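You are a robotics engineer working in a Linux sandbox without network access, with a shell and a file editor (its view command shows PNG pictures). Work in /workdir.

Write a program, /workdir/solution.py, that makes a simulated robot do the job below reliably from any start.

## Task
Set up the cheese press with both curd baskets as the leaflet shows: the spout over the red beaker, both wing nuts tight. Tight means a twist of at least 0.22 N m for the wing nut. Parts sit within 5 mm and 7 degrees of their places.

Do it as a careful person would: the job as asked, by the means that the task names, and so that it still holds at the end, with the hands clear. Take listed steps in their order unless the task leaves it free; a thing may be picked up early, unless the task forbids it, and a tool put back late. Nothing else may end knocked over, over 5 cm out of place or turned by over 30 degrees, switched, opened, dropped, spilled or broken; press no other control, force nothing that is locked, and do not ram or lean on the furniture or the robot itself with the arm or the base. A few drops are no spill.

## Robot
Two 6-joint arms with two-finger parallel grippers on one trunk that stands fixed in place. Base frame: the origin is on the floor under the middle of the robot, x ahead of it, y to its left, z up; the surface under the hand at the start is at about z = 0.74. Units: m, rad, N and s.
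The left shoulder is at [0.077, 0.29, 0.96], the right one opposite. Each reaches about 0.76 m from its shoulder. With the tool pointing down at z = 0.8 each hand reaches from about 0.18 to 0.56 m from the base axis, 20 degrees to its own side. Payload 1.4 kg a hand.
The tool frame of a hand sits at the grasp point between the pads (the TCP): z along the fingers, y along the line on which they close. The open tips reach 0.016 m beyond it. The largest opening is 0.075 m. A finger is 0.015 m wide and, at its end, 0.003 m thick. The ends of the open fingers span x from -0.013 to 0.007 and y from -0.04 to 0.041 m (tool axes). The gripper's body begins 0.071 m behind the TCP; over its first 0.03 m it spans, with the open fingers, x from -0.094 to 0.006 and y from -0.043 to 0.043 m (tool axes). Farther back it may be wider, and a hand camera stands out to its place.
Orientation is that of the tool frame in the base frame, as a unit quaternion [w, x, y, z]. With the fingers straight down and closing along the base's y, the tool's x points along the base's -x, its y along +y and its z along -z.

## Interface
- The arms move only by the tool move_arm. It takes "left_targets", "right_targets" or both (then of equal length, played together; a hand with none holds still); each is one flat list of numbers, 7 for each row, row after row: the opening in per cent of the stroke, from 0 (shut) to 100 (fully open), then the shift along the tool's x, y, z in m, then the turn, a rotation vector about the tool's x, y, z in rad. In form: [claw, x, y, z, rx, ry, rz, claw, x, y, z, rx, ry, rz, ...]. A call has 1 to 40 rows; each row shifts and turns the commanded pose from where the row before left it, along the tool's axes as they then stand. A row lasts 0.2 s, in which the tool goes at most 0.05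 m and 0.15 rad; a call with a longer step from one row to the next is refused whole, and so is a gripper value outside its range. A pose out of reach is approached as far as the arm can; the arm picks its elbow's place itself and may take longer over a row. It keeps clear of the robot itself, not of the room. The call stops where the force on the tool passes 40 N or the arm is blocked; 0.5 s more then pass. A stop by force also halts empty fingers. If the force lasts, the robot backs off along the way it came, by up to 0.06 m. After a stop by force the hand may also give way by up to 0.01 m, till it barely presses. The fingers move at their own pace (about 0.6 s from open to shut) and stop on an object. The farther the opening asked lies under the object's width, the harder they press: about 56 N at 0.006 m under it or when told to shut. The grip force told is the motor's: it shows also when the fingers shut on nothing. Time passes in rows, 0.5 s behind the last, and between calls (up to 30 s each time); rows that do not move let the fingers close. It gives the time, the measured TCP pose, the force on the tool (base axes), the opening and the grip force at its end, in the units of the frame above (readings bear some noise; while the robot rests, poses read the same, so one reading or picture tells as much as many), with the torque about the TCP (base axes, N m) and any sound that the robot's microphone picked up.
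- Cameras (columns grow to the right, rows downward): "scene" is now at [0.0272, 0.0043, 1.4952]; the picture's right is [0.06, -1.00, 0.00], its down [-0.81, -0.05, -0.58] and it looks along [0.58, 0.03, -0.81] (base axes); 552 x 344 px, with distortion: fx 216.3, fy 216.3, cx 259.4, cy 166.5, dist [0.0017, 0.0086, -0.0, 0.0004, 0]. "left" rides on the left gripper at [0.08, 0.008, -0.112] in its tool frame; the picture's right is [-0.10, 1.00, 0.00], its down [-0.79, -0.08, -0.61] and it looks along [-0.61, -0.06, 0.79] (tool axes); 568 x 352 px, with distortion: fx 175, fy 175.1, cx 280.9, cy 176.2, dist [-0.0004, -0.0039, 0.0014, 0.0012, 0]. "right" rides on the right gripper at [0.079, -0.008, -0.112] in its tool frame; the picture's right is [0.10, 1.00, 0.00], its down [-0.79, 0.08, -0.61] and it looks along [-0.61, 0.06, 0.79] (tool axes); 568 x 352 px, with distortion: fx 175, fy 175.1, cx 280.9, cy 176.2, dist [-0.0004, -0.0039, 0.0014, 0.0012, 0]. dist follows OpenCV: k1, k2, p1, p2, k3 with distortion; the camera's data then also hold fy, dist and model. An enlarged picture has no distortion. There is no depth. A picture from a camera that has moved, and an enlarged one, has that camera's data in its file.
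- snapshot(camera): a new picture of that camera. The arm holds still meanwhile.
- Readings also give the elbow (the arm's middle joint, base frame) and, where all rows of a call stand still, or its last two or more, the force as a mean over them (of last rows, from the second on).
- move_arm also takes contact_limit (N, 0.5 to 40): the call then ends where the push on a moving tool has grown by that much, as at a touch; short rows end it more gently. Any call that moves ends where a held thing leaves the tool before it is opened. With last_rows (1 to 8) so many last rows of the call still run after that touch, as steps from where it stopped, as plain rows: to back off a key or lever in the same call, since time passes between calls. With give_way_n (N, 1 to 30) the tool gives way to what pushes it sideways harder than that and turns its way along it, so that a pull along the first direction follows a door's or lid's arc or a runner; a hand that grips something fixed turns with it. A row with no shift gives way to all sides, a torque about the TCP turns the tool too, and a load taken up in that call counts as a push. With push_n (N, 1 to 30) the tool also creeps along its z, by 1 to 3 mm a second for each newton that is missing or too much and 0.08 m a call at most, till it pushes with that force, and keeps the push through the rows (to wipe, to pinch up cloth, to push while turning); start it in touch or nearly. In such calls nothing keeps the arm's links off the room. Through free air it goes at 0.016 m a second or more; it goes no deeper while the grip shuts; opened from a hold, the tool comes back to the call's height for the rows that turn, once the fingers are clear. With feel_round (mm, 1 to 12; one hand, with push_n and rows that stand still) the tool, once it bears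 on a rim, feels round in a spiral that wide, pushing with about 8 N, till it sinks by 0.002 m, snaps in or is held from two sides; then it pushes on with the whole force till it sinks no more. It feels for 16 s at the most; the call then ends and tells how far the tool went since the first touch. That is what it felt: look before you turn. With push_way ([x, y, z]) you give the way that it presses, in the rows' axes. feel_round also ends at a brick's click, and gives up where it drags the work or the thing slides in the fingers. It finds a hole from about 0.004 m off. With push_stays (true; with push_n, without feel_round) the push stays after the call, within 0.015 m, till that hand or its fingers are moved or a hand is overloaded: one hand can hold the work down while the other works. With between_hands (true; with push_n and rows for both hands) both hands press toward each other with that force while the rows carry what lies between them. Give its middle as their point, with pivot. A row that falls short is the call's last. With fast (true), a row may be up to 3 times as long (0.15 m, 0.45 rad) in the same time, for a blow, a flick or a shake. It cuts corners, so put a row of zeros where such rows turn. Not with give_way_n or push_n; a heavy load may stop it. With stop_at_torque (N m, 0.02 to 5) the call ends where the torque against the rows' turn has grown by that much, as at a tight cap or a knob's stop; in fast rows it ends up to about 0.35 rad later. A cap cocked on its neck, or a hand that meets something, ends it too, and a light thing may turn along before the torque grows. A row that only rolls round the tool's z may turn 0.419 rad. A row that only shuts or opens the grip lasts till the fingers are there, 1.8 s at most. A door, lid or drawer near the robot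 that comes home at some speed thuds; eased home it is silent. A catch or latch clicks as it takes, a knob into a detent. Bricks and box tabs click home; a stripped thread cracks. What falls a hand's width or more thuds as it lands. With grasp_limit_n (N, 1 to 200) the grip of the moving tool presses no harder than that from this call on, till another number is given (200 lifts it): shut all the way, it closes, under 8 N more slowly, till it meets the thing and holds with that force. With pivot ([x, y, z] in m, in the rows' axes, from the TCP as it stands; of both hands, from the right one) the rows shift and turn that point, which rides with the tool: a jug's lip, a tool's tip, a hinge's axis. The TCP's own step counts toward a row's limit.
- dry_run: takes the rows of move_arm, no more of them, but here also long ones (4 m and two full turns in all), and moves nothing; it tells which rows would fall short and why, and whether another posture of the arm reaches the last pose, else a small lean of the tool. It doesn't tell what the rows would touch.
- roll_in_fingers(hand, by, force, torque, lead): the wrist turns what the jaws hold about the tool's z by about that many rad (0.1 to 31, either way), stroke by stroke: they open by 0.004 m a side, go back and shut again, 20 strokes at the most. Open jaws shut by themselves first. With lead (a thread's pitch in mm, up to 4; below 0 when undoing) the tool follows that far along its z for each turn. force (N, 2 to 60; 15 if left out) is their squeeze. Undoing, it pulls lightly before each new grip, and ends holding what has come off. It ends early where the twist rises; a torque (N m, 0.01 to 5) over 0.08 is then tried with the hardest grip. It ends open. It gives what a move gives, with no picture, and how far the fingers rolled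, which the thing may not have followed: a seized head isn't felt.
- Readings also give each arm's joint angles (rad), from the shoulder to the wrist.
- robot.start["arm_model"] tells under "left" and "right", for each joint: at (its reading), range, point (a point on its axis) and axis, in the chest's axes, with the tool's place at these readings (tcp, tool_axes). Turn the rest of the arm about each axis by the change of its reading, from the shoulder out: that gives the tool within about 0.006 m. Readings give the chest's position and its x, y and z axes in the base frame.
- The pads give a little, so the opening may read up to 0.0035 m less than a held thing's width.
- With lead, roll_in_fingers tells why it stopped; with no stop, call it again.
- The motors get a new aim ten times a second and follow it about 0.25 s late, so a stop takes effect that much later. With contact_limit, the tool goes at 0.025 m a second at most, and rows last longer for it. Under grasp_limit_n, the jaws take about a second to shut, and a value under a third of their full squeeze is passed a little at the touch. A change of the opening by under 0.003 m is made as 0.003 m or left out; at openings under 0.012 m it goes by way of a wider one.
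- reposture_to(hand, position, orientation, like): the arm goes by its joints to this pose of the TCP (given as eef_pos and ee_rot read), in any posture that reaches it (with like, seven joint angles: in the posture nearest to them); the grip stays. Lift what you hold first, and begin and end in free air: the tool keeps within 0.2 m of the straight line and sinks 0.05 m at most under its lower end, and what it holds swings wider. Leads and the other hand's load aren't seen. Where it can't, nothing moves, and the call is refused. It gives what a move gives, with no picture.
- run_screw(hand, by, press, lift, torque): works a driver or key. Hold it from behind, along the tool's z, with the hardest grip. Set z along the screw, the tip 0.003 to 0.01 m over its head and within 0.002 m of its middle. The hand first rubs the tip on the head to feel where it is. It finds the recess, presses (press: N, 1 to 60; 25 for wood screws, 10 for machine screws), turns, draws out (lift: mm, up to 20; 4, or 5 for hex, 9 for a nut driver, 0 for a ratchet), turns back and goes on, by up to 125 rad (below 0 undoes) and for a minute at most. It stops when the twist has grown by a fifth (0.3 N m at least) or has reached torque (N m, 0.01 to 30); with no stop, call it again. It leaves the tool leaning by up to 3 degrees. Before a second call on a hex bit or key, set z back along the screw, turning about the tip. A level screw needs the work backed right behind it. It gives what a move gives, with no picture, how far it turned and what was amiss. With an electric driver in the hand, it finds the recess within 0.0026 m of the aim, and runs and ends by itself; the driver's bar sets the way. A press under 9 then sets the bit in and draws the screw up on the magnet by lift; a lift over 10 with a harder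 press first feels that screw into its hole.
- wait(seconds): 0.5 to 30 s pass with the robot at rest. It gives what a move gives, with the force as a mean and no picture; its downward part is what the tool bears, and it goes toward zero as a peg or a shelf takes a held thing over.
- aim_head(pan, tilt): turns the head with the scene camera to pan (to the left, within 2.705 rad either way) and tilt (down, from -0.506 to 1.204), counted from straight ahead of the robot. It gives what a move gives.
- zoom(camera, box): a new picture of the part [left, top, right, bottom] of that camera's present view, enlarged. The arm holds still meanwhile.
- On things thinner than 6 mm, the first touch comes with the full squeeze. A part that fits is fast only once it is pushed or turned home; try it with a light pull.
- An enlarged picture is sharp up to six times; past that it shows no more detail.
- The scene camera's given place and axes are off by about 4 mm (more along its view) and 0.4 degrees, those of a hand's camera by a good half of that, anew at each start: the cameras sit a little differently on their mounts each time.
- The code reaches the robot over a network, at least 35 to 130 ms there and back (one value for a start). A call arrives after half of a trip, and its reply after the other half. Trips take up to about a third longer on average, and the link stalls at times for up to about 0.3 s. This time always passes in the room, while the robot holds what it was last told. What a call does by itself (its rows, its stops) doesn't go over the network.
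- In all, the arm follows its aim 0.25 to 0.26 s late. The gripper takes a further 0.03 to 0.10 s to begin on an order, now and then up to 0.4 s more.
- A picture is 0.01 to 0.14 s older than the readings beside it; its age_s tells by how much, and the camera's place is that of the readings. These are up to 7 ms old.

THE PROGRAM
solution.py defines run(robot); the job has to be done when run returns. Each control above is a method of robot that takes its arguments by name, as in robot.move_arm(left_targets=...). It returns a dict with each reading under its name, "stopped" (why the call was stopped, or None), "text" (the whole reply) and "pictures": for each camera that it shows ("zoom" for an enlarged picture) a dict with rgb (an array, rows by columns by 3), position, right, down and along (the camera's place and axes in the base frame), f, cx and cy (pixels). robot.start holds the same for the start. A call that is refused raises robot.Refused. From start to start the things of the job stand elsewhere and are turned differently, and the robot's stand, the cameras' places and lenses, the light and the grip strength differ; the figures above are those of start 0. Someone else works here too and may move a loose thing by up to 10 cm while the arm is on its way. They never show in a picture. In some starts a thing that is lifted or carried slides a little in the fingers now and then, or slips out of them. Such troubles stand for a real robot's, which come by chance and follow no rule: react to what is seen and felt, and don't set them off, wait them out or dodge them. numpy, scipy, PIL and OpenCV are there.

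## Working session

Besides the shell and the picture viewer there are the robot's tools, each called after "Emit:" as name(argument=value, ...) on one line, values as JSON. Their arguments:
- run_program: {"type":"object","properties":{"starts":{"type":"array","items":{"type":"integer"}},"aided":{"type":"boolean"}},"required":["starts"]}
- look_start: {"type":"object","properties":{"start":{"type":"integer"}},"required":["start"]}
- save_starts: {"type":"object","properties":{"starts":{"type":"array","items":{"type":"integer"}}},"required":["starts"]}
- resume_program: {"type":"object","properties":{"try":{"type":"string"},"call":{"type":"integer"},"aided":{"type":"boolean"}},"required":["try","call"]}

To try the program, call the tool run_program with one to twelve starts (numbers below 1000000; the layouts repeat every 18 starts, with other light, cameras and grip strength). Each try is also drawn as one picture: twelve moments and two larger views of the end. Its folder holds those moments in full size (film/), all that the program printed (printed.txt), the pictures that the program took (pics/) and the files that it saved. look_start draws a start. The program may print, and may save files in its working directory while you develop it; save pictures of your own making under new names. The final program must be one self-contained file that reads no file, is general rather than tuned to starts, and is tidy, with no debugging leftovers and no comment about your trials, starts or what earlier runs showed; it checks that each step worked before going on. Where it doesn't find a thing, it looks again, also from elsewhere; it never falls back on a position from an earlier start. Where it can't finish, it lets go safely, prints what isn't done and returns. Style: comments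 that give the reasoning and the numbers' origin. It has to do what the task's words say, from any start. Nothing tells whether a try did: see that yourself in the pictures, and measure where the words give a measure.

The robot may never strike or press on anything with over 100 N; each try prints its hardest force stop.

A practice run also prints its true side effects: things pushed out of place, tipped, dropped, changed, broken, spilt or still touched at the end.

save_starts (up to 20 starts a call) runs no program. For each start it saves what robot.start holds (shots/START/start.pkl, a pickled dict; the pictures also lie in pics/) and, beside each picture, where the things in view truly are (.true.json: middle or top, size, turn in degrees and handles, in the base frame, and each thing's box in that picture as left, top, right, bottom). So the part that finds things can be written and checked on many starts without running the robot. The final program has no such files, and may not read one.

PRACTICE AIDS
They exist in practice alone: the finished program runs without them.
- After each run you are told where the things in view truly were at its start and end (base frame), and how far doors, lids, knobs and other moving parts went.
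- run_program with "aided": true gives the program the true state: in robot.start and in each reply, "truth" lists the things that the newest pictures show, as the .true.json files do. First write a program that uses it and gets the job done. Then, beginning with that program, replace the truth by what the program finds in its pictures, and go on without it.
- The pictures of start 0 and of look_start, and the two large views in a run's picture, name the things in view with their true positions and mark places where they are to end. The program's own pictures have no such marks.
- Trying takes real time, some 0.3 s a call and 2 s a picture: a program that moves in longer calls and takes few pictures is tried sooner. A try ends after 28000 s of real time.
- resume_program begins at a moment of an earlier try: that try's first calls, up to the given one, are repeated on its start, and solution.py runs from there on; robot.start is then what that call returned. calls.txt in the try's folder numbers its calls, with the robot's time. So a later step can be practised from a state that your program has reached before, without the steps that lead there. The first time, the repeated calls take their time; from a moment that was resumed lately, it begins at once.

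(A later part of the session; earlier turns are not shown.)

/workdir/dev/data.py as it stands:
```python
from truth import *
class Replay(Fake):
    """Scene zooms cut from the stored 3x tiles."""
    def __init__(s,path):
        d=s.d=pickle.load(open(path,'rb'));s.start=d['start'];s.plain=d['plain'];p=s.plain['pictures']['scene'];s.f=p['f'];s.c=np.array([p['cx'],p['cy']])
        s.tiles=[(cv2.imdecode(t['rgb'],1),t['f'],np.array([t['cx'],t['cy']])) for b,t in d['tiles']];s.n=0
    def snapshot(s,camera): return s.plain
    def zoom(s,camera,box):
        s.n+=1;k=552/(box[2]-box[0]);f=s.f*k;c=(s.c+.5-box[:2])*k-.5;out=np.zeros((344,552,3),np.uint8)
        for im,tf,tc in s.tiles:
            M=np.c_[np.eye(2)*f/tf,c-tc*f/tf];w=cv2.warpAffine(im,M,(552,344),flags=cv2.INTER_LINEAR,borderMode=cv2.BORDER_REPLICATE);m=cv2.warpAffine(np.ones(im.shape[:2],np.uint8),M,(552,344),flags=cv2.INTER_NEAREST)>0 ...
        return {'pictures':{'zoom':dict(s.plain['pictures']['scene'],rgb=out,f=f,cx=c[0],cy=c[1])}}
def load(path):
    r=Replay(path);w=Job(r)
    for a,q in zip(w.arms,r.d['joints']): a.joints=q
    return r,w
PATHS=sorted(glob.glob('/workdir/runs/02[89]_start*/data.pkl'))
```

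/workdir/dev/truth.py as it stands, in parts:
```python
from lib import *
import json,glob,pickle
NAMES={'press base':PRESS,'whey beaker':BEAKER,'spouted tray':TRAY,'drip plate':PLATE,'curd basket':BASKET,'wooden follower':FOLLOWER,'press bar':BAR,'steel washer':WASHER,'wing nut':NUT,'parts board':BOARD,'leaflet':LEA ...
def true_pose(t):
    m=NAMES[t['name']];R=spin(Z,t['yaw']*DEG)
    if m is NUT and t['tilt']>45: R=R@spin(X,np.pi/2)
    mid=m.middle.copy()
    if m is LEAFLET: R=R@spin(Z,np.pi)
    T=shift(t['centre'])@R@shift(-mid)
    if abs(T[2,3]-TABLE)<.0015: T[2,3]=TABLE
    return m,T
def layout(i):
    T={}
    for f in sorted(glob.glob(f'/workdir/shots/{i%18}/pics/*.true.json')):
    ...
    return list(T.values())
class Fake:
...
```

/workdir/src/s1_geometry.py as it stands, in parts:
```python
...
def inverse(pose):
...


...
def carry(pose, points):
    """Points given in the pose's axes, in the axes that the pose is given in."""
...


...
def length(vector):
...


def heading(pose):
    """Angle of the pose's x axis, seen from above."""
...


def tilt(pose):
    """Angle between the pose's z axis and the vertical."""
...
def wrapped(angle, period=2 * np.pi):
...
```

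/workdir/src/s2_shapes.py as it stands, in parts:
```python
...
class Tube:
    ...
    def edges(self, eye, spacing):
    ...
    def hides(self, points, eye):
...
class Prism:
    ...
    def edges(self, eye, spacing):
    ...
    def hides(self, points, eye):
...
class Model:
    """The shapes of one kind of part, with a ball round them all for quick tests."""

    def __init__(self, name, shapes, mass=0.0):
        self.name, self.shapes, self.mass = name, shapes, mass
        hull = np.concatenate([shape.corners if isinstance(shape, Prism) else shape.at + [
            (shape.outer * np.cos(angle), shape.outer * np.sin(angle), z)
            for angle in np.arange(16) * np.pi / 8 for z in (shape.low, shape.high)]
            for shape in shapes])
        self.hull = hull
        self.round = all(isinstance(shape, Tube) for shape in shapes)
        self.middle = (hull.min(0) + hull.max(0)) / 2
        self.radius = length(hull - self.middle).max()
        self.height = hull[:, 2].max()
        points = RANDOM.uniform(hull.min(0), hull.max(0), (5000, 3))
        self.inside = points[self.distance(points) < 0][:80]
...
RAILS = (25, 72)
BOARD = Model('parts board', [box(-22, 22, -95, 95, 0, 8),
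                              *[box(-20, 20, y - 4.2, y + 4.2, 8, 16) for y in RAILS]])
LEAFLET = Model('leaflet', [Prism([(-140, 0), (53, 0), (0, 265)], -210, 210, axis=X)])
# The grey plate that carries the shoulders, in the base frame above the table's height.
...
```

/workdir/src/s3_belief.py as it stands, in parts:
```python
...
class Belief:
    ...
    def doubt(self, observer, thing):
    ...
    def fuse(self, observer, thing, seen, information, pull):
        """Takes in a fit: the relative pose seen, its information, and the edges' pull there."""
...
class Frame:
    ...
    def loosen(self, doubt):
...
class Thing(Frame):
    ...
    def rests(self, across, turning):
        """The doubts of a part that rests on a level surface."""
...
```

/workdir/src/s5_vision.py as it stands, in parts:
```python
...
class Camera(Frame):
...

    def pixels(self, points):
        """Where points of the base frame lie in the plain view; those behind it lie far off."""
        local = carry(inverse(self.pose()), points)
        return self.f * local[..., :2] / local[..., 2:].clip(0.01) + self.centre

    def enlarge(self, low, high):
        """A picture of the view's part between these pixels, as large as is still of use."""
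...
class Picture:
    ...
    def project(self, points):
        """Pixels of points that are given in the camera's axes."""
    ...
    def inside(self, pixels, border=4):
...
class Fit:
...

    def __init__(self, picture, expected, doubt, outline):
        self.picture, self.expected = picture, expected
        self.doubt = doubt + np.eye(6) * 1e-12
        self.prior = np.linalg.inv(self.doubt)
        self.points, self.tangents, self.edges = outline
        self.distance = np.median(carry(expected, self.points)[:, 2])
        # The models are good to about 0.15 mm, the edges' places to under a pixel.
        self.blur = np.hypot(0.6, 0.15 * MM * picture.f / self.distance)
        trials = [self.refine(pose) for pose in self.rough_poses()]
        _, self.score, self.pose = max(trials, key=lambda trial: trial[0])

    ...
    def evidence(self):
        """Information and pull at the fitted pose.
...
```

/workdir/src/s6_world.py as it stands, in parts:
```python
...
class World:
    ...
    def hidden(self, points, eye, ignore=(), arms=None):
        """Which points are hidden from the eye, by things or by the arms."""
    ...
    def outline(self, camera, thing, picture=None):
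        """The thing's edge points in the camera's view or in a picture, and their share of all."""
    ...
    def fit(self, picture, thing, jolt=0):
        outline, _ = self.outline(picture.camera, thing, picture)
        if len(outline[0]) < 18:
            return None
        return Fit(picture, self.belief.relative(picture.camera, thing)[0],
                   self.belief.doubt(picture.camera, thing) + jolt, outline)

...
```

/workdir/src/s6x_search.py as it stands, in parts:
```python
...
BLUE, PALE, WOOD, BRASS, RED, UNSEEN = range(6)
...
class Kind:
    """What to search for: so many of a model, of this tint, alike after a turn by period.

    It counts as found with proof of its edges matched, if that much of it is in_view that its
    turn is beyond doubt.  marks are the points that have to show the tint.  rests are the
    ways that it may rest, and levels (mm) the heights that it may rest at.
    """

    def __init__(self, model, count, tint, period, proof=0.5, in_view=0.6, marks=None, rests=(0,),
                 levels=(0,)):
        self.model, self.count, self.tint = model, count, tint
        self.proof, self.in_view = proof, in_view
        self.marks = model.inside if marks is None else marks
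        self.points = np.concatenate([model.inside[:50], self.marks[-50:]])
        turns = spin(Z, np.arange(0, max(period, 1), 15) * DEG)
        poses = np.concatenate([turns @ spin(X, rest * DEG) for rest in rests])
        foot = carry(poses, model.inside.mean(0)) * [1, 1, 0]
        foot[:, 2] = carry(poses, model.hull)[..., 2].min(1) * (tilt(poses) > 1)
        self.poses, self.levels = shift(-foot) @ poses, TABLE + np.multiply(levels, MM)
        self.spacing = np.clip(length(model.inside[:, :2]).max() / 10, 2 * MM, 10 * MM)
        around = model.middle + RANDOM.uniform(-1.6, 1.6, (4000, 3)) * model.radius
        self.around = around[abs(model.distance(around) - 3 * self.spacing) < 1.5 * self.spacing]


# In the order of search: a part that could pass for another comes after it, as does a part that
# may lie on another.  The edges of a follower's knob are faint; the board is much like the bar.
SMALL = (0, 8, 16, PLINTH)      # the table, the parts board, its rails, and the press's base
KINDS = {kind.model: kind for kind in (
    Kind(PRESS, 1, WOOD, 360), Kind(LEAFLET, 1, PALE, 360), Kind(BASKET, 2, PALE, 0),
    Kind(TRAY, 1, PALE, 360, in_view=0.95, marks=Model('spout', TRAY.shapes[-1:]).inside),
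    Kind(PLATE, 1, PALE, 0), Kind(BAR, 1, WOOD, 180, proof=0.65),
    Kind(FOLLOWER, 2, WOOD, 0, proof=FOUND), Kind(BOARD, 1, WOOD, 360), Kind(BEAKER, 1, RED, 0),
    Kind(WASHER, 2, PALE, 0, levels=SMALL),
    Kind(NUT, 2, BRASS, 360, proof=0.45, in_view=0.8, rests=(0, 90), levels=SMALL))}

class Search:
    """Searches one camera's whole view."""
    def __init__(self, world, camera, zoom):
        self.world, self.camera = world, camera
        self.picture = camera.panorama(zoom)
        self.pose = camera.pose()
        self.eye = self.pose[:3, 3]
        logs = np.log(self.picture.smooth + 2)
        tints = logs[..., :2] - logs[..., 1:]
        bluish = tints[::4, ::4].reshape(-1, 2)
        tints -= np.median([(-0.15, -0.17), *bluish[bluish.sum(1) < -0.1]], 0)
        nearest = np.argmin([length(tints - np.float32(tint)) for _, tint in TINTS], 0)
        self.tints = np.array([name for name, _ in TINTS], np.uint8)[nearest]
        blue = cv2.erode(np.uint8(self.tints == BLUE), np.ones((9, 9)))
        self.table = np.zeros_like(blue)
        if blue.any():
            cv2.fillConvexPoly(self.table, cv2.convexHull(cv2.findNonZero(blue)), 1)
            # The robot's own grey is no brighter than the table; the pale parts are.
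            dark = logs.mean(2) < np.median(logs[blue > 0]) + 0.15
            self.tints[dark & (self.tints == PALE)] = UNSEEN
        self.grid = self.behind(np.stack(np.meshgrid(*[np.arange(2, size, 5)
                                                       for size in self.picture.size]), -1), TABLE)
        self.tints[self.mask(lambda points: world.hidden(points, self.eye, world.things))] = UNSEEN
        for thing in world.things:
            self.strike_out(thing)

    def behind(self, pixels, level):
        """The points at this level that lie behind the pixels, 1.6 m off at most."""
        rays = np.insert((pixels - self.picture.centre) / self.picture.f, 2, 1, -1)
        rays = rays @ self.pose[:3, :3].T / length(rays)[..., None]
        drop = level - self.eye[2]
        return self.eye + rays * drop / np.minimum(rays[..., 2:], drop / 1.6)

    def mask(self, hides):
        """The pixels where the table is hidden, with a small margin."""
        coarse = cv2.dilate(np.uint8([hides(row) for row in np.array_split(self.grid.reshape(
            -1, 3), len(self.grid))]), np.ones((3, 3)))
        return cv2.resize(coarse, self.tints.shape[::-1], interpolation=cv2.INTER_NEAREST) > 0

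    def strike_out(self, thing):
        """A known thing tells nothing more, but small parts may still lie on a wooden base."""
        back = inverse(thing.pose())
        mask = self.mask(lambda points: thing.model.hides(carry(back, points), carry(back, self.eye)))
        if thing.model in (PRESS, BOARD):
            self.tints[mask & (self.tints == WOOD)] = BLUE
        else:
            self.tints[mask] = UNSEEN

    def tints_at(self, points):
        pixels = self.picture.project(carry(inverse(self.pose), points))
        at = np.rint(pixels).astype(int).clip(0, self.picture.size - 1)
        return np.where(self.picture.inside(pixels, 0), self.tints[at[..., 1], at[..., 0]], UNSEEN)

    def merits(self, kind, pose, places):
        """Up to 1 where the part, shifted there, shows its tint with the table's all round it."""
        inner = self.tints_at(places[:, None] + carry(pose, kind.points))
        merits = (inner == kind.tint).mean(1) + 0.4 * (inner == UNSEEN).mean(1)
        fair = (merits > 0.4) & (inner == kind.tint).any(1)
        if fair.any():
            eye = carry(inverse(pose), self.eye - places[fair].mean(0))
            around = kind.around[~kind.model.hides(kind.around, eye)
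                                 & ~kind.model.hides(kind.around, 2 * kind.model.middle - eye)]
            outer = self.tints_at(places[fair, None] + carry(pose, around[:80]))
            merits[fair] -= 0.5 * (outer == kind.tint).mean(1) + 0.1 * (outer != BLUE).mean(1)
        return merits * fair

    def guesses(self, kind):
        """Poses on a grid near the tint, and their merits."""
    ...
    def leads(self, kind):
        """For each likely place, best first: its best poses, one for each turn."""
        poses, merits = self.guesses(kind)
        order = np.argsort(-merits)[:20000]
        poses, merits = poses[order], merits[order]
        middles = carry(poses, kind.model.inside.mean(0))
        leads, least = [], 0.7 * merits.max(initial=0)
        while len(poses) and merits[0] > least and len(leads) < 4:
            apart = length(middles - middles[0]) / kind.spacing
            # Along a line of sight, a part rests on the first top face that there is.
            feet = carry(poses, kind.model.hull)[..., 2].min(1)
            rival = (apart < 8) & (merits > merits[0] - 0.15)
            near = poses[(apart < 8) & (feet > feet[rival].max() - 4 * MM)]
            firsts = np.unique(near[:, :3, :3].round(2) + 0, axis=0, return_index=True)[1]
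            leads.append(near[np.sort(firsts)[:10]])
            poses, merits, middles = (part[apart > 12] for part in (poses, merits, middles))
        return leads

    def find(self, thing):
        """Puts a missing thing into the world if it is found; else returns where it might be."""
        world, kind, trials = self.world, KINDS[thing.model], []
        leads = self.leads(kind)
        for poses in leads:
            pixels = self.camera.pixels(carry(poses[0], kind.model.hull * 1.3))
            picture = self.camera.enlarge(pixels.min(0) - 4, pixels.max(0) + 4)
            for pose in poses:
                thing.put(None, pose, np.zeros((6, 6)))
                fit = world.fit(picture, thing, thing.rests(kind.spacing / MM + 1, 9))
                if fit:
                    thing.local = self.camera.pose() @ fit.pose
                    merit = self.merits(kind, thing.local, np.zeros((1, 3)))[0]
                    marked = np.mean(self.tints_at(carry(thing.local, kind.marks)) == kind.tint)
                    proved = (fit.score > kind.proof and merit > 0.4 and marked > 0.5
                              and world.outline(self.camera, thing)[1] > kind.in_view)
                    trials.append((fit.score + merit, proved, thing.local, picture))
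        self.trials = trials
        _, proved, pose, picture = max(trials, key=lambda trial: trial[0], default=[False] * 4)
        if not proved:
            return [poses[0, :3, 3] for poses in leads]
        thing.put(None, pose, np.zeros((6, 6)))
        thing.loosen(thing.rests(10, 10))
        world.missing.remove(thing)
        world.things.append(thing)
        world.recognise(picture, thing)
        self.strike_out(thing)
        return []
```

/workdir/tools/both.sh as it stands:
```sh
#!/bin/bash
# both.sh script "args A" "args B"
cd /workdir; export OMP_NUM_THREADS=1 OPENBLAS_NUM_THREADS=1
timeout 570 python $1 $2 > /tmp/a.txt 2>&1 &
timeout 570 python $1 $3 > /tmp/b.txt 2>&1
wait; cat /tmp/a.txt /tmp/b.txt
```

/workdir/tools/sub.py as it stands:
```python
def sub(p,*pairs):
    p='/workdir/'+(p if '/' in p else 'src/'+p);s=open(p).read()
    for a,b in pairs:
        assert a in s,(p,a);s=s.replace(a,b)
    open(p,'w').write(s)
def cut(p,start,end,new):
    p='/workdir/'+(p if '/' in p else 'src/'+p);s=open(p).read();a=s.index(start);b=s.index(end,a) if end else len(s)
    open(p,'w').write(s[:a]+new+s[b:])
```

```bash
cd /workdir; python - <<'E'
import sys;sys.path.insert(0,'/workdir/tools')
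from sub import *
sub('s6x_search.py',("""            # The robot's own grey is no brighter than the table; the pale parts are.
            dark = logs.mean(2) < np.median(logs[blue > 0]) + 0.15
            self.tints[dark & (self.tints == PALE)] = UNSEEN
""",""),
("""        self.tints[self.mask(lambda points: world.hidden(points, self.eye, world.things))] = UNSEEN
        for thing in world.things:
""","""        parts = [thing for thing in world.things if thing is not world.table]
        self.tints[self.mask(lambda points: world.hidden(points, self.eye, parts), 2)] = UNSEEN
        for thing in parts:
"""),
("""    def mask(self, hides):
        \"\"\"The pixels where the table is hidden, with a small margin.\"\"\"
        coarse = cv2.dilate(np.uint8([hides(row) for row in np.array_split(self.grid.reshape(
            -1, 3), len(self.grid))]), np.ones((3, 3)))
""","""    def mask(self, hides, margin=1):
        \"\"\"The pixels where the table is hidden, with a margin of so many cells of the grid.\"\"\"
        coarse = cv2.dilate(np.uint8([hides(row) for row in self.grid]), None, iterations=margin)
"""),
("""                    marked = np.mean(self.tints_at(carry(thing.local, kind.marks)) == kind.tint)
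                    proved = (fit.score > kind.proof and merit > 0.4 and marked > 0.5
                              and world.outline(self.camera, thing)[1] > kind.in_view)
""","""                    tints = self.tints_at(carry(thing.local, kind.marks))
                    proved = (fit.score > kind.proof and merit > 0.4
                              and np.mean(tints == kind.tint) > 0.5
                              and np.mean(tints != UNSEEN) > kind.in_view)
"""),("in_view=0.95","in_view=0.7"))
E
tools/both.sh dev/t17.py "18 19 20 23 26" "28 31 32 35"
```

```text
18 init1 pres:177p/133p leaf:126p/- bask:184p/122 bask:179p/123 tray:168p/130 drip:174p/- bar:190p/163p foll:170p/79 foll:162p/85 part:141p/- beak:107/12!MISS2 wash:170p/- wash:157p/- wing:150p/128p wing:138p/100 12s 40
19 init1 pres:171p/145 leaf:141p/- bask:188p/110 bask:183p/111 tray:174p/125 drip:170p/- bar:194p/171p foll:175p/90 foll:171p/91 part:161p/- beak:181p/- wash:185p/- wash:175p/- wing:176p/105 wing:167p/108 12s 41
20 init1 pres:173p/131p leaf:144p/- bask:184p/130 bask:182p/130 tray:148/130!MISS4(5s) drip:164p/176pE168/0 bar:192p/171p foll:171p/97 foll:169p/98 part:148p/- beak:178p/70 wash:168p/79 wash:160p/81 wing:148p/88 wing:87/100!MISS1 29s 58
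23 init1 pres:181p/124p leaf:138p/- bask:173p/114 bask:165p/114 tray:161p/117(5s) drip:138p/83 bar:178p/161p foll:163p/160p foll:-/161pE13/0 part:156p/- beak:171p/74 wash:171p/79 wash:148p/80E14/0 wing:-/131pE15/2 wing:-/129pE16/2 28s 60
26 init1 pres:173p/132p leaf:141p/- bask:188p/114 bask:176p/114 tray:162p/118 drip:163p/- bar:-/188pE15/-1 foll:174p/- foll:165p/82 part:144p/- beak:180p/- wash:187p/- wash:186p/- wing:155p/121 wing:150p/116 12s 38
28 init1 pres:172p/130p leaf:122/-!MISS4 bask:188p/124 bask:187p/125 tray:-/142!MISS4(6s) drip:169p/157p bar:172p/152 foll:176p/93 foll:170p/93 part:161p/- beak:179p/48 wash:186p/80(4s) wash:178p/93 wing:158p/130 wing:-/74!MISS1 30s 56
31 init1 pres:173p/127p leaf:138p/- bask:181p/170p bask:-/164pE14/0 tray:167p/120 drip:157p/- bar:193p/141 foll:-/156pE13/0 foll:-/146pE17/0 part:161p/- beak:181p/- wash:157p/- wash:154p/- wing:163p/118 wing:149p/107 13s 43
32 init1 pres:172p/131p leaf:139p/- bask:181p/122 bask:168p/121 tray:177p/131 drip:164p/- bar:194p/114 foll:162p/96 foll:160p/96 part:151p/- beak:172p/- wash:187p/- wash:187p/- wing:153p/117 wing:149p/117 13s 39
35 init1 pres:-/169pE14/1 leaf:136p/- bask:181p/116 bask:179p/117 tray:168p/124 drip:163p/- bar:185p/112 foll:166p/71 foll:164p/84 part:151p/- beak:151p/- wash:160p/- wash:-/-!MISS1 wing:144p/100 wing:-/69!MISS1 12s 41
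```

```bash
cd /workdir; cat > dev/t18.py <<'E'
from data import *
for p in PATHS:
    r,w=load(p)
    print(p[-11:-9],[(t['centre'],t['size'],t['yaw']) for t in r.d['truth'] if t['name']=='leaflet'])
for i in range(18): print(i,[(t['centre'],t['size'],t['yaw']) for t in layout(i) if t['name']=='leaflet'])
E
python dev/t18.py;  rm -f view/*; python - <<'E'
import cv2,numpy as np
a=cv2.imread('/tmp/det35.jpg')[100:1032,200:1500];b=cv2.imread('/tmp/tint35.png')[100:1032,200:1500]
cv2.imwrite('view/e.jpg',np.vstack([a[:800],b[300:800]]))
E
```

```text
18 []
19 []
20 []
23 []
26 []
28 []
31 []
32 []
35 []
0 []
1 []
2 []
3 []
4 []
5 []
6 []
7 []
8 []
9 []
10 [([0.725, 0.17, 0.873], [0.42, 0.193, 0.265], -86.0)]
11 []
12 []
13 []
14 []
15 []
16 []
17 [([0.73, 0.116, 0.873], [0.42, 0.193, 0.265], -83.0)]
```

View /workdir/view/e.jpg

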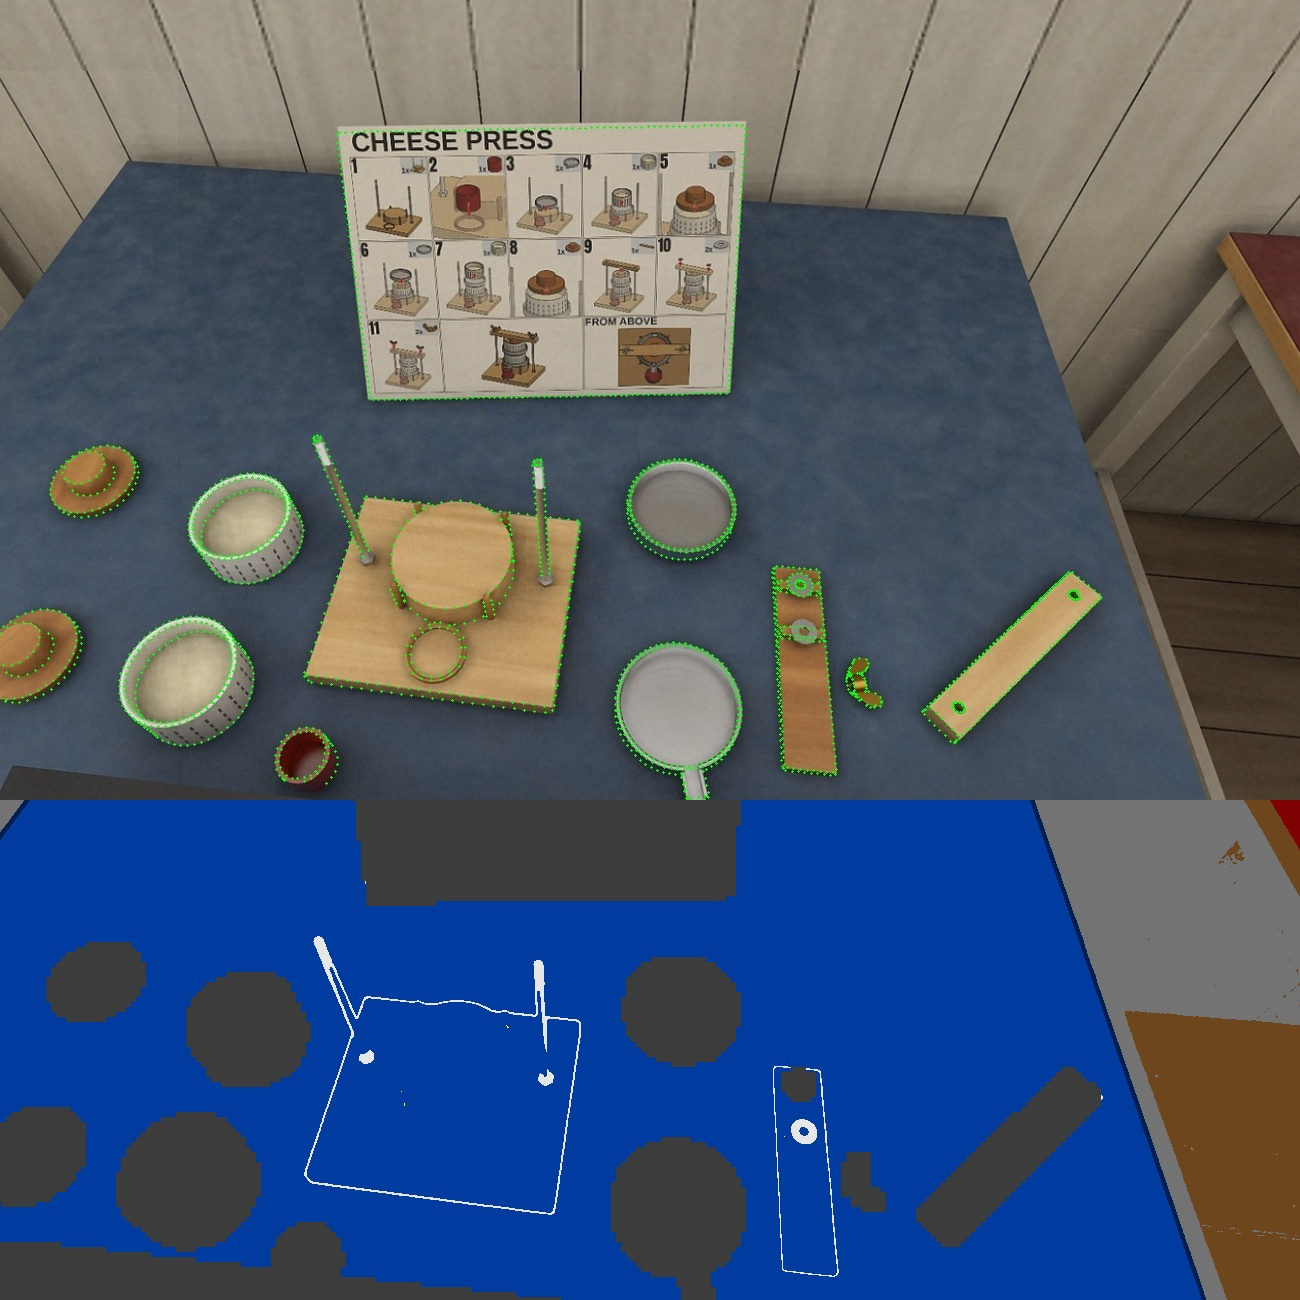

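```bash
cd /workdir; python - <<'E'
import sys;sys.path.insert(0,'/workdir/tools')
from sub import *
cut('s6x_search.py',"    def find(self, thing):",None,'''    def find(self, thing):
        """Puts a missing thing into the world if it is found; else returns where it might be."""
        world, kind, trials = self.world, KINDS[thing.model], []
        leads = self.leads(kind)

        def suppose(pose):
            thing.put(None, pose, np.zeros((6, 6)))
            thing.loosen(thing.rests(kind.spacing / MM + 1, 9))

        for poses in leads:
            pixels = self.camera.pixels(carry(poses[0], kind.model.hull * 1.3))
            picture = self.camera.enlarge(pixels.min(0) - 4, pixels.max(0) + 4)
            for pose in poses:
                suppose(pose)
                fit = world.fit(picture, thing)
                if fit:
                    seen = self.pose @ fit.pose
                    merit = self.merits(kind, seen, np.zeros((1, 3)))[0]
                    tints = self.tints_at(carry(seen, kind.marks))
                    proved = (fit.score > kind.proof and merit > 0.4
                              and np.mean(tints == kind.tint) > 0.5
                              and np.mean(tints != UNSEEN) > kind.in_view)
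                    trials.append((fit.score + merit, proved, pose, fit))
        self.trials = [(a, b, self.pose @ fit.pose) for a, b, c, fit in trials]
        _, proved, pose, fit = max(trials, key=lambda trial: trial[0], default=[False] * 4)
        if not proved:
            return [poses[0, :3, 3] for poses in leads]
        suppose(pose)
        thing.loosen(thing.rests(30, 30))
        world.belief.fuse(self.camera, thing, fit.pose, *fit.evidence())
        world.missing.remove(thing)
        world.things.append(thing)
        self.strike_out(thing)
        return []


''')
sub('s5_vision.py',("def __init__(self, picture, expected, doubt, outline):","def __init__(self, picture, expected, doubt, outline, rough):"),
("""        # The models are good to about 0.15 mm, the edges' places to under a pixel.
        self.blur = np.hypot(0.6, 0.15 * MM * picture.f / self.distance)""","""        # The edges' places are good to under a pixel, the model only to its roughness.
        self.blur = np.hypot(0.6, rough * picture.f / self.distance)"""))
sub('s6_world.py',("+ jolt, outline)","+ jolt, outline, thing.model.rough)"))
sub('s2_shapes.py',('''with a ball round them all for quick tests."""

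    def __init__(self, name, shapes, mass=0.0):
        self.name, self.shapes, self.mass = name, shapes, mass''','''with a ball round them all for quick tests.

    rough (mm) is how far its edges may lie off the true ones.
    """

    def __init__(self, name, shapes, mass=0.0, rough=0.15):
        self.name, self.shapes, self.mass, self.rough = name, shapes, mass, rough * MM'''),
("8, 16) for y in RAILS]])","8, 16) for y in RAILS]], rough=0.5)"),
("-210, 210, axis=X)])","-210, 210, axis=X)], rough=3)"))
E
tools/both.sh dev/t17.py "18 19 20 23 26" "28 31 32 35"
```

```text
18 init1 pres:177p/133p leaf:142p/- bask:185p/127 bask:182p/122 tray:162/137!MISS2 drip:166p/174pE188/0 bar:193p/157p foll:174p/83 foll:170p/84 part:152p/- beak:109/-!MISS2 wash:190p/- wash:183p/- wing:157p/130 wing:150p/113 12s 41
19 init1 pres:171p/130p leaf:159p/- bask:189p/110 bask:186p/109 tray:175p/132 drip:171p/- bar:193p/139 foll:179p/87 foll:175p/80 part:164p/- beak:181p/- wash:189p/- wash:180p/- wing:180p/141p wing:165p/106 12s 41
20 init1 pres:173p/131p leaf:164p/- bask:185p/130 bask:184p/129 tray:147/131!MISS4(5s) drip:166p/174pE167/0 bar:194p/109 foll:173p/87 foll:171p/90 part:165p/- beak:178p/69 wash:186p/87 wash:181p/83 wing:152p/84 wing:90/105!MISS1 27s 58
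23 init1 pres:181p/124p leaf:161p/- bask:183p/113 bask:181p/110 tray:163p/125(4s) drip:142p/83 bar:183p/115 foll:171p/93 foll:171p/90 part:165p/- beak:176p/69 wash:179p/61 wash:164p/80 wing:144p/104 wing:143p/94 26s 60
26 init1 pres:174p/132p leaf:163p/- bask:187p/126 bask:180p/125 tray:166p/132 drip:162p/- bar:190p/146 foll:175p/- foll:172p/87 part:161p/- beak:183p/- wash:191p/- wash:189p/- wing:162p/120 wing:154p/115 11s 38
28 init1 pres:172p/130p leaf:135p/- bask:188p/122 bask:186p/121 tray:-/135!MISS4(5s) drip:171p/169p bar:172p/153 foll:176p/89 foll:169p/90 part:169p/- beak:180p/- wash:190p/80 wash:182p/78 wing:159p/107 wing:-/75!MISS1 26s 53
31 init1 pres:173p/127p leaf:164p/- bask:186p/185p bask:-/186p tray:171p/134 drip:163p/- bar:193p/136 foll:-/177p foll:-/177p part:167p/- beak:187p/- wash:181p/- wash:172p/- wing:164p/114 wing:157p/106 12s 43
32 init1 pres:172p/130p leaf:163p/- bask:183p/124 bask:179p/124 tray:179p/131 drip:167p/- bar:194p/142 foll:172p/93 foll:172p/95 part:159p/- beak:177p/- wash:191p/- wash:189p/- wing:156p/118 wing:153p/117 11s 39
35 init1 pres:-/169p leaf:163p/- bask:-/184p bask:-/184p tray:-/169p drip:-/167p bar:-/192p foll:-/180p foll:-/172p part:171p/- beak:-/151!MISS1 wash:-/186p wash:-/-!MISS1 wing:-/157p wing:-/89!MISS1 11s 41
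```

```bash
cd /workdir; python - <<'E'
import sys;sys.path.insert(0,'/workdir/tools')
from sub import *
sub('s6x_search.py',("""        self.pose = camera.pose()
        self.eye = self.pose[:3, 3]
""",""),
("""        self.grid = self.behind(np.stack(np.meshgrid(*[np.arange(2, size, 5)
                                                       for size in self.picture.size]), -1), TABLE)
""",""),
("self.mask(lambda points: world.hidden(points, self.eye, parts), 2)","self.mask(lambda points, eye: world.hidden(points, eye, parts), 2)"),
("""        rays = rays @ self.pose[:3, :3].T / length(rays)[..., None]
        drop = level - self.eye[2]
        return self.eye + rays * drop / np.minimum(rays[..., 2:], drop / 1.6)""",
"""        pose = self.camera.pose()
        rays, drop = rays @ pose[:3, :3].T / length(rays)[..., None], level - pose[2, 3]
        return pose[:3, 3] + rays * drop / np.minimum(rays[..., 2:], drop / 1.6)"""),
("""with a margin of so many cells of the grid.\"\"\"
        coarse = cv2.dilate(np.uint8([hides(row) for row in self.grid]), None, iterations=margin)
""","""with a margin of so many times 5 pixels.\"\"\"
        grid = np.stack(np.meshgrid(*[np.arange(2, size, 5) for size in self.picture.size]), -1)
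        eye = self.camera.pose()[:3, 3]
        coarse = np.uint8([hides(row, eye) for row in self.behind(grid, TABLE)])
        coarse = cv2.dilate(coarse, None, iterations=margin)
"""),
("lambda points: thing.model.hides(carry(back, points), carry(back, self.eye))","lambda points, eye: thing.model.hides(carry(back, points), carry(back, eye))"),
("carry(inverse(self.pose), points)","carry(inverse(self.camera.pose()), points)"),
("self.eye - places[fair].mean(0)","self.camera.pose()[:3, 3] - places[fair].mean(0)"),
("seen = self.pose @ fit.pose","seen = self.camera.pose() @ fit.pose"),("self.pose @ fit.pose)","self.camera.pose() @ fit.pose)"))
E
tools/both.sh dev/t17.py "18 19 20 23 26" "28 31 32 35"
```

```text
18 init1 pres:177p/133p leaf:142p/- bask:185p/116 bask:182p/122 tray:162/131!MISS2 drip:166p/174pE188/0 bar:192p/158p foll:174p/79 foll:170p/80 part:151p/- beak:108/-!MISS2 wash:190p/- wash:182p/- wing:157p/129p wing:150p/127p 12s 40
19 init1 pres:171p/131p leaf:159p/- bask:189p/109 bask:187p/111 tray:174p/130 drip:171p/- bar:193p/170p foll:179p/77 foll:176p/93 part:165p/- beak:182p/- wash:-/181pE14/0 wash:-/175pE15/0 wing:180p/110 wing:165p/110 12s 39
20 init1 pres:173p/131p leaf:165p/-(4s) bask:185p/130 bask:184p/126 tray:151/132!MISS4(6s) drip:167p/174pE167/0 bar:194p/170p foll:173p/91 foll:171p/90 part:165p/- beak:178p/69 wash:187p/- wash:182p/81 wing:153p/104 wing:88/104pE27/57 30s 59
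23 init1 pres:181p/134 leaf:159p/- bask:183p/112 bask:181p/112 tray:164p/135p(5s) drip:142p/- bar:183p/111 foll:172p/91 foll:171p/94 part:166p/- beak:175p/68 wash:178p/- wash:164p/68 wing:143p/101 wing:143p/108 28s 57
26 init1 pres:174p/132p leaf:163p/- bask:188p/125 bask:180p/126 tray:163p/127 drip:162p/- bar:191p/165p foll:176p/- foll:171p/91 part:161p/- beak:183p/- wash:190p/- wash:189p/- wing:162p/120 wing:154p/150p 11s 38
28 init1 pres:172p/130p leaf:134p/- bask:188p/121 bask:186p/127 tray:-/135!MISS4(5s) drip:169p/169p bar:173p/114 foll:175p/89 foll:169p/92 part:168p/- beak:181p/- wash:190p/81 wash:182p/78 wing:161p/139p wing:-/78!MISS1 26s 52
31 init1 pres:173p/127p leaf:163p/- bask:186p/98 bask:186p/109 tray:171p/135 drip:162p/- bar:193p/161p foll:177p/82 foll:177p/87 part:168p/- beak:187p/- wash:178p/- wash:173p/- wing:163p/111 wing:158p/105 13s 41
32 init1 pres:172p/131p leaf:158p/- bask:182p/111 bask:179p/123 tray:179p/128 drip:167p/- bar:194p/135 foll:172p/93 foll:172p/93 part:160p/- beak:177p/- wash:191p/- wash:189p/- wing:156p/131p wing:153p/130p 12s 40
35 init1 pres:-/169p leaf:163p/- bask:184p/119 bask:184p/118 tray:169p/129 drip:167p/- bar:192p/105 foll:180p/68 foll:172p/71 part:171p/- beak:149p/- wash:188p/- wash:188p/- wing:154p/110 wing:98/65!MISS1 12s 39
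```

```bash
cd /workdir; cat > dev/t18.py <<'E'
from data import *
r,w=load([p for p in PATHS if '19' in p[-11:]][0]);s=Search(w,w.scene,3)
for th in list(w.missing):
    if th.model is WASHER: break
    s.find(th)
b=w.all(BOARD)[0];print(b.pose()[:3,3],heading(b.pose())/DEG,tilt(b.pose())/DEG)
for t in r.d['truth']:
    if t['name'] in('parts board','steel washer','leaflet'): print(t)
k=KINDS[WASHER];P,M=s.guesses(k);o=np.argsort(-M)[:14]
for i in o: print(M[i].round(2),carry(inverse(b.pose()),P[i,:3,3])*1e3)
for l in s.leads(k): print(carry(inverse(b.pose()),l[:,:3,3])*1e3)
E
python dev/t18.py
```

```text
[ 0.3375 -0.2959  0.74  ] -92.64945757633616 0.10272877549038716
{'name': 'steel washer', 'centre': [0.36, -0.291, 0.757], 'size': [0.024, 0.024, 0.002], 'yaw': -93.0, 'tilt': 0, 'foot_top_z': [0.756, 0.758]}
{'name': 'steel washer', 'centre': [0.407, -0.293, 0.757], 'size': [0.024, 0.024, 0.002], 'yaw': -93.0, 'tilt': 0, 'foot_top_z': [0.756, 0.758]}
0.92 [ 0.7806 73.3395 15.8595]
0.92 [ 6.6418 33.5437 -0.0761]
0.9 [ 1.0016 25.2984 15.9303]
0.88 [ 6.4209 81.5848 -0.1468]
0.87 [ 4.5997 77.5083  7.8573]
0.84 [-0.9963 25.2059 15.9283]
0.83 [ 0.9091 27.2962 15.9272]
0.81 [ 2.6018 77.4159  7.8554]
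0.8 [ 0.8731 71.3416 15.8625]
0.8 [ 4.644  33.4512 -0.078 ]
0.79 [ 8.4187 81.6772 -0.1449]
0.78 [ 2.907  27.3887 15.9291]
0.78 [ 2.7303 31.3727  7.9231]
0.78 [ 6.7343 31.5458 -0.073 ]
[[ 0.7806 73.3395 15.8595]]
[[ 2.7303 31.3727  7.9231]]
```

```bash
cd /workdir; python - <<'E'
import sys;sys.path.insert(0,'/workdir/tools')
from sub import *
sub('s6x_search.py',("""        middles = carry(poses, kind.model.inside.mean(0))
""","""        middles = self.behind(self.pixels(carry(poses, kind.model.inside.mean(0))), TABLE)
"""),
("""    def tints_at(self, points):
        pixels = self.picture.project(carry(inverse(self.camera.pose()), points))
""","""    def pixels(self, points):
        return self.picture.project(carry(inverse(self.camera.pose()), points))

    def tints_at(self, points):
        pixels = self.pixels(points)
"""),
("fit.score > kind.proof and merit > 0.4","fit.score > kind.proof and fit.score + merit > 1.2"),
("Kind(FOLLOWER, 2, WOOD, 0, proof=FOUND)","Kind(FOLLOWER, 2, WOOD, 0)"),("proof=0.45, in_view=0.8","in_view=0.8"),
("The edges of a follower's knob are faint; the board is much like the bar.","The board would match over half of the bar's edges."))
E
tools/both.sh dev/t17.py "18 19 20 23 26" "28 31 32 35"
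```

```text
18 init1 pres:177p/133p leaf:144p/- bask:186p/122 bask:183p/124 tray:162/128!MISS2 drip:166p/175pE192/0 bar:192p/57 foll:174p/82 foll:170p/80 part:152p/- beak:115/42!MISS2 wash:190p/- wash:182p/- wing:158p/112 wing:151p/112 12s 41
19 init1 pres:171p/144 leaf:159p/- bask:189p/110 bask:186p/110 tray:175p/129 drip:172p/- bar:193p/170p foll:179p/93 foll:175p/92 part:165p/- beak:182p/- wash:188p/- wash:180p/- wing:180p/110 wing:166p/88 12s 40
20 init1 pres:173p/132p leaf:164p/- bask:185p/130 bask:184p/127 tray:151/131!MISS4(5s) drip:167p/174pE167/0 bar:194p/110 foll:173p/90 foll:171p/90 part:164p/- beak:177p/69 wash:186p/68 wash:182p/91 wing:153p/107 wing:88/104!MISS1 28s 61
23 init1 pres:181p/124p leaf:159p/- bask:184p/112 bask:181p/112 tray:164p/135p(4s) drip:142p/- bar:183p/114 foll:171p/88 foll:171p/90 part:166p/- beak:176p/68 wash:178p/- wash:164p/67 wing:144p/101 wing:143p/105 27s 58
26 init1 pres:174p/132p leaf:163p/- bask:188p/125 bask:180p/125 tray:163p/128 drip:162p/- bar:191p/165p foll:176p/- foll:171p/80 part:162p/- beak:183p/- wash:190p/- wash:189p/- wing:162p/149p wing:154p/131 11s 38
28 init1 pres:172p/130p leaf:134p/-(4s) bask:188p/121 bask:186p/127 tray:-/135!MISS4(6s) drip:169p/169p bar:173p/114 foll:175p/89 foll:169p/92 part:168p/- beak:181p/- wash:190p/81 wash:182p/78 wing:161p/139 wing:-/78!MISS1 26s 52
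31 init1 pres:173p/127p leaf:163p/- bask:186p/98 bask:187p/98 tray:170p/134 drip:162p/- bar:193p/161p foll:178p/85 foll:177p/98 part:169p/- beak:187p/- wash:181p/- wash:173p/- wing:163p/116 wing:157p/105 12s 42
32 init1 pres:172p/130p leaf:157p/- bask:182p/110 bask:179p/114 tray:179p/128 drip:167p/- bar:194p/148 foll:173p/93 foll:172p/94 part:160p/- beak:177p/- wash:191p/- wash:189p/- wing:156p/129p wing:153p/119 11s 40
35 init1 pres:-/168p leaf:163p/- bask:184p/117 bask:183p/128 tray:170p/127 drip:167p/- bar:192p/105 foll:181p/95 foll:173p/70 part:171p/- beak:149/-!MISS1 wash:188p/- wash:186p/- wing:152p/108 wing:96/85!MISS1 11s 38
```

```bash
cd /workdir; cat > dev/t18.py <<'E'
from data import *
for p in PATHS:
    r,w=load(p);s=Search(w,w.scene,3);s.find(w.missing[0]);s.find(w.missing[0])
    T={NAMES[t['name']]:np.array(t['centre']) for t in r.d['truth']};out=[]
    for m in (BAR,BOARD):
        th=[t for t in w.missing if t.model is m][0];keep=s.tints.copy();s.find(th);s.tints=keep
        if th in w.things: w.things.remove(th)
        for m2 in (BAR,BOARD):
            ts=[(t[0],length(carry(t[2],m.middle)-T[m2])) for t in s.trials if length(carry(t[2],m.middle)-T[m2])<.1]
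            out.append(f'{m.name[:3]} on {m2.name[:3]}: '+(' '.join(f'{a*100:.0f}@{b*1e3:.0f}' for a,b in sorted(ts)[::-1][:2])))
    print(p[-11:-9],' | '.join(out),flush=True)
E
python dev/t18.py
```

```text
Traceback (most recent call last):
  File "/workdir/dev/t18.py", line 9, in <module>
    ts=[(t[0],length(carry(t[2],m.middle)-T[m2])) for t in s.trials if length(carry(t[2],m.middle)-T[m2])<.1]
                                                                                                   ~^^^^
KeyError: <lib.Model object at 0x7f2de348ed50>
```

```bash
cd /workdir; cat > dev/t18.py <<'E'
from data import *
for p in PATHS:
    r,w=load(p);s=Search(w,w.scene,3);s.find(w.missing[0]);s.find(w.missing[0])
    T={NAMES[t['name']]:np.array(t['centre']) for t in r.d['truth']};out=[];T[BOARD]=T[WASHER]
    for m in (BAR,BOARD):
        th=[t for t in w.missing if t.model is m][0];keep=s.tints.copy();s.find(th);s.tints=keep
        if th in w.things: w.things.remove(th)
        for m2 in (BAR,BOARD):
            ts=[(t[0],t[1],length(carry(t[2],m.middle)-T[m2]),heading(t[2])/DEG) for t in s.trials if (length(carry(t[2],m.middle)-T[BAR])<.04)==(m2 is BAR)]
            ts.sort(reverse=True);ts=ts[:1]+[t for t in ts if abs(wrapped(t[3]-ts[0][3],360))>20][:1]
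            out.append(f'{m.name[:3]} on {"bar" if m2 is BAR else "other"}: '+(' '.join(f'{a*100:.0f}{"p"*bool(pr)}@{b*1e3:.0f}/{h:.0f}' for a,pr,b,h in ts)))
    print(p[-11:-9],' | '.join(out),flush=True)
E
python dev/t18.py
```

```text
18 bar on bar: 192p@3/12 163p@12/-168 | bar on other: 100@102/168 95@114/-12 | par on bar: 137@11/102 127@10/-78 | par on other: 151p@71/-102 134p@71/78
19 bar on bar: 194p@13/5 161p@30/-176 | bar on other: 111@84/177 96@52/-3 | par on bar: 143p@10/94 133p@10/-86 | par on other: 163p@69/-93 154p@69/87
20 bar on bar: 194p@12/6 193p@12/-174 | bar on other: 112@662/-180 109@669/-0 | par on bar: 148p@3/96 135p@3/-84 | par on other: 165p@64/-91 152p@64/89
23 bar on bar: 184p@8/-177 179p@9/3 | bar on other: 115@675/179 111@675/-1 | par on bar: 119@9/-87 70@39/45 | par on other: 159p@68/-90 144p@68/90
26 bar on bar: 190p@13/78 | bar on other: 102@49/-5 100@49/175 | par on bar: 149p@26/168 145p@26/-12 | par on other: 161p@62/-95 145p@62/85
28 bar on bar: 172p@3/138 | bar on other: 103@88/-174 98@454/0 | par on bar: 118@6/-132 117@6/48 | par on other: 167p@68/-84 150p@69/96
31 bar on bar: 193p@4/-4 193p@4/176 | bar on other: 111@93/179 102@93/-1 | par on bar: 147p@14/86 138p@14/-94 | par on other: 168p@72/-91 152p@73/89
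32 bar on bar: 194p@9/121 | bar on other:  | par on bar: 129@14/31 126@13/-149 | par on other: 159p@66/-94 144p@67/86
35 bar on bar: 191p@7/133 | bar on other: 106@71/-0 104@96/180 | par on bar: 129p@12/43 127p@20/-137 | par on other: 172p@80/-90 156p@80/90
```

```bash
cd /workdir; python - <<'E'
import sys;sys.path.insert(0,'/workdir/tools')
from sub import *
sub('s6x_search.py',("""    It counts as found with proof of its edges matched, if that much of it is in_view that its
    turn is beyond doubt.  marks are the points that have to show the tint.  rests are the
    ways that it may rest, and levels (mm) the heights that it may rest at.
""","""    marks are the points that have to show the tint, and in_view is the share of them that leaves
    its turn beyond doubt.  rests are the ways that it may rest (degrees about its x), and levels
    (mm) the heights that it may rest at.
"""),("""period, proof=0.5, in_view=0.6, marks=None, rests=(0,),
                 levels=(0,)):
        self.model, self.count, self.tint = model, count, tint
        self.proof, self.in_view = proof, in_view
""","""period, in_view=0.6, marks=None, rests=(0,),
                 levels=(0,)):
        self.model, self.count, self.tint, self.in_view = model, count, tint, in_view
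"""),("  The board would match over half of the bar's edges.",""),(", proof=0.65",""),
("                    proved = (fit.score > kind.proof and","                    # True finds reach 1.35 to 1.95 in edges and tints together, others 1.15.\n                    proved = (fit.score > FOUND + 0.1 and"))
E
ls runs/026_start1 runs/027_start1 | head -60; cat dev/t15.py
```

```text
runs/026_start1:
calls.txt
film
film.png
fits
log.txt
pics
printed.txt
s12.pkl
s16.pkl
s20.pkl
s4.pkl
s8.pkl
sends.pkl
solution.py

runs/027_start1:
calls.txt
film
film.png
fits
log.txt
pics
printed.txt
sends.pkl
solution.py
from plan_test import *
for i in map(int,sys.argv[1:]) if sys.argv[1:] else range(18):
    w=Job(Fake(i));press=[w.add(*true_pose(t)) for t in layout(i) if t['name']=='press base'][0];nuts=[]
    for m,s in seats(press): th=w.add(m,s.pose()@rise(-.006*(m is NUT)));nuts=nuts[-1:]+[th]
    for th in nuts:
        s=max([Swing(w,arm,th) for arm in w.arms],key=lambda s:s.span-.1*s.cost)
        print(i,s.arm.side[0],'%.2f span %.0f cost %.1f'%(length((th.pose()-s.arm.foot)[:2,3]),s.span/DEG,s.cost),' '.join('%.0f'%x for x in s.leans[::2]/DEG))
```

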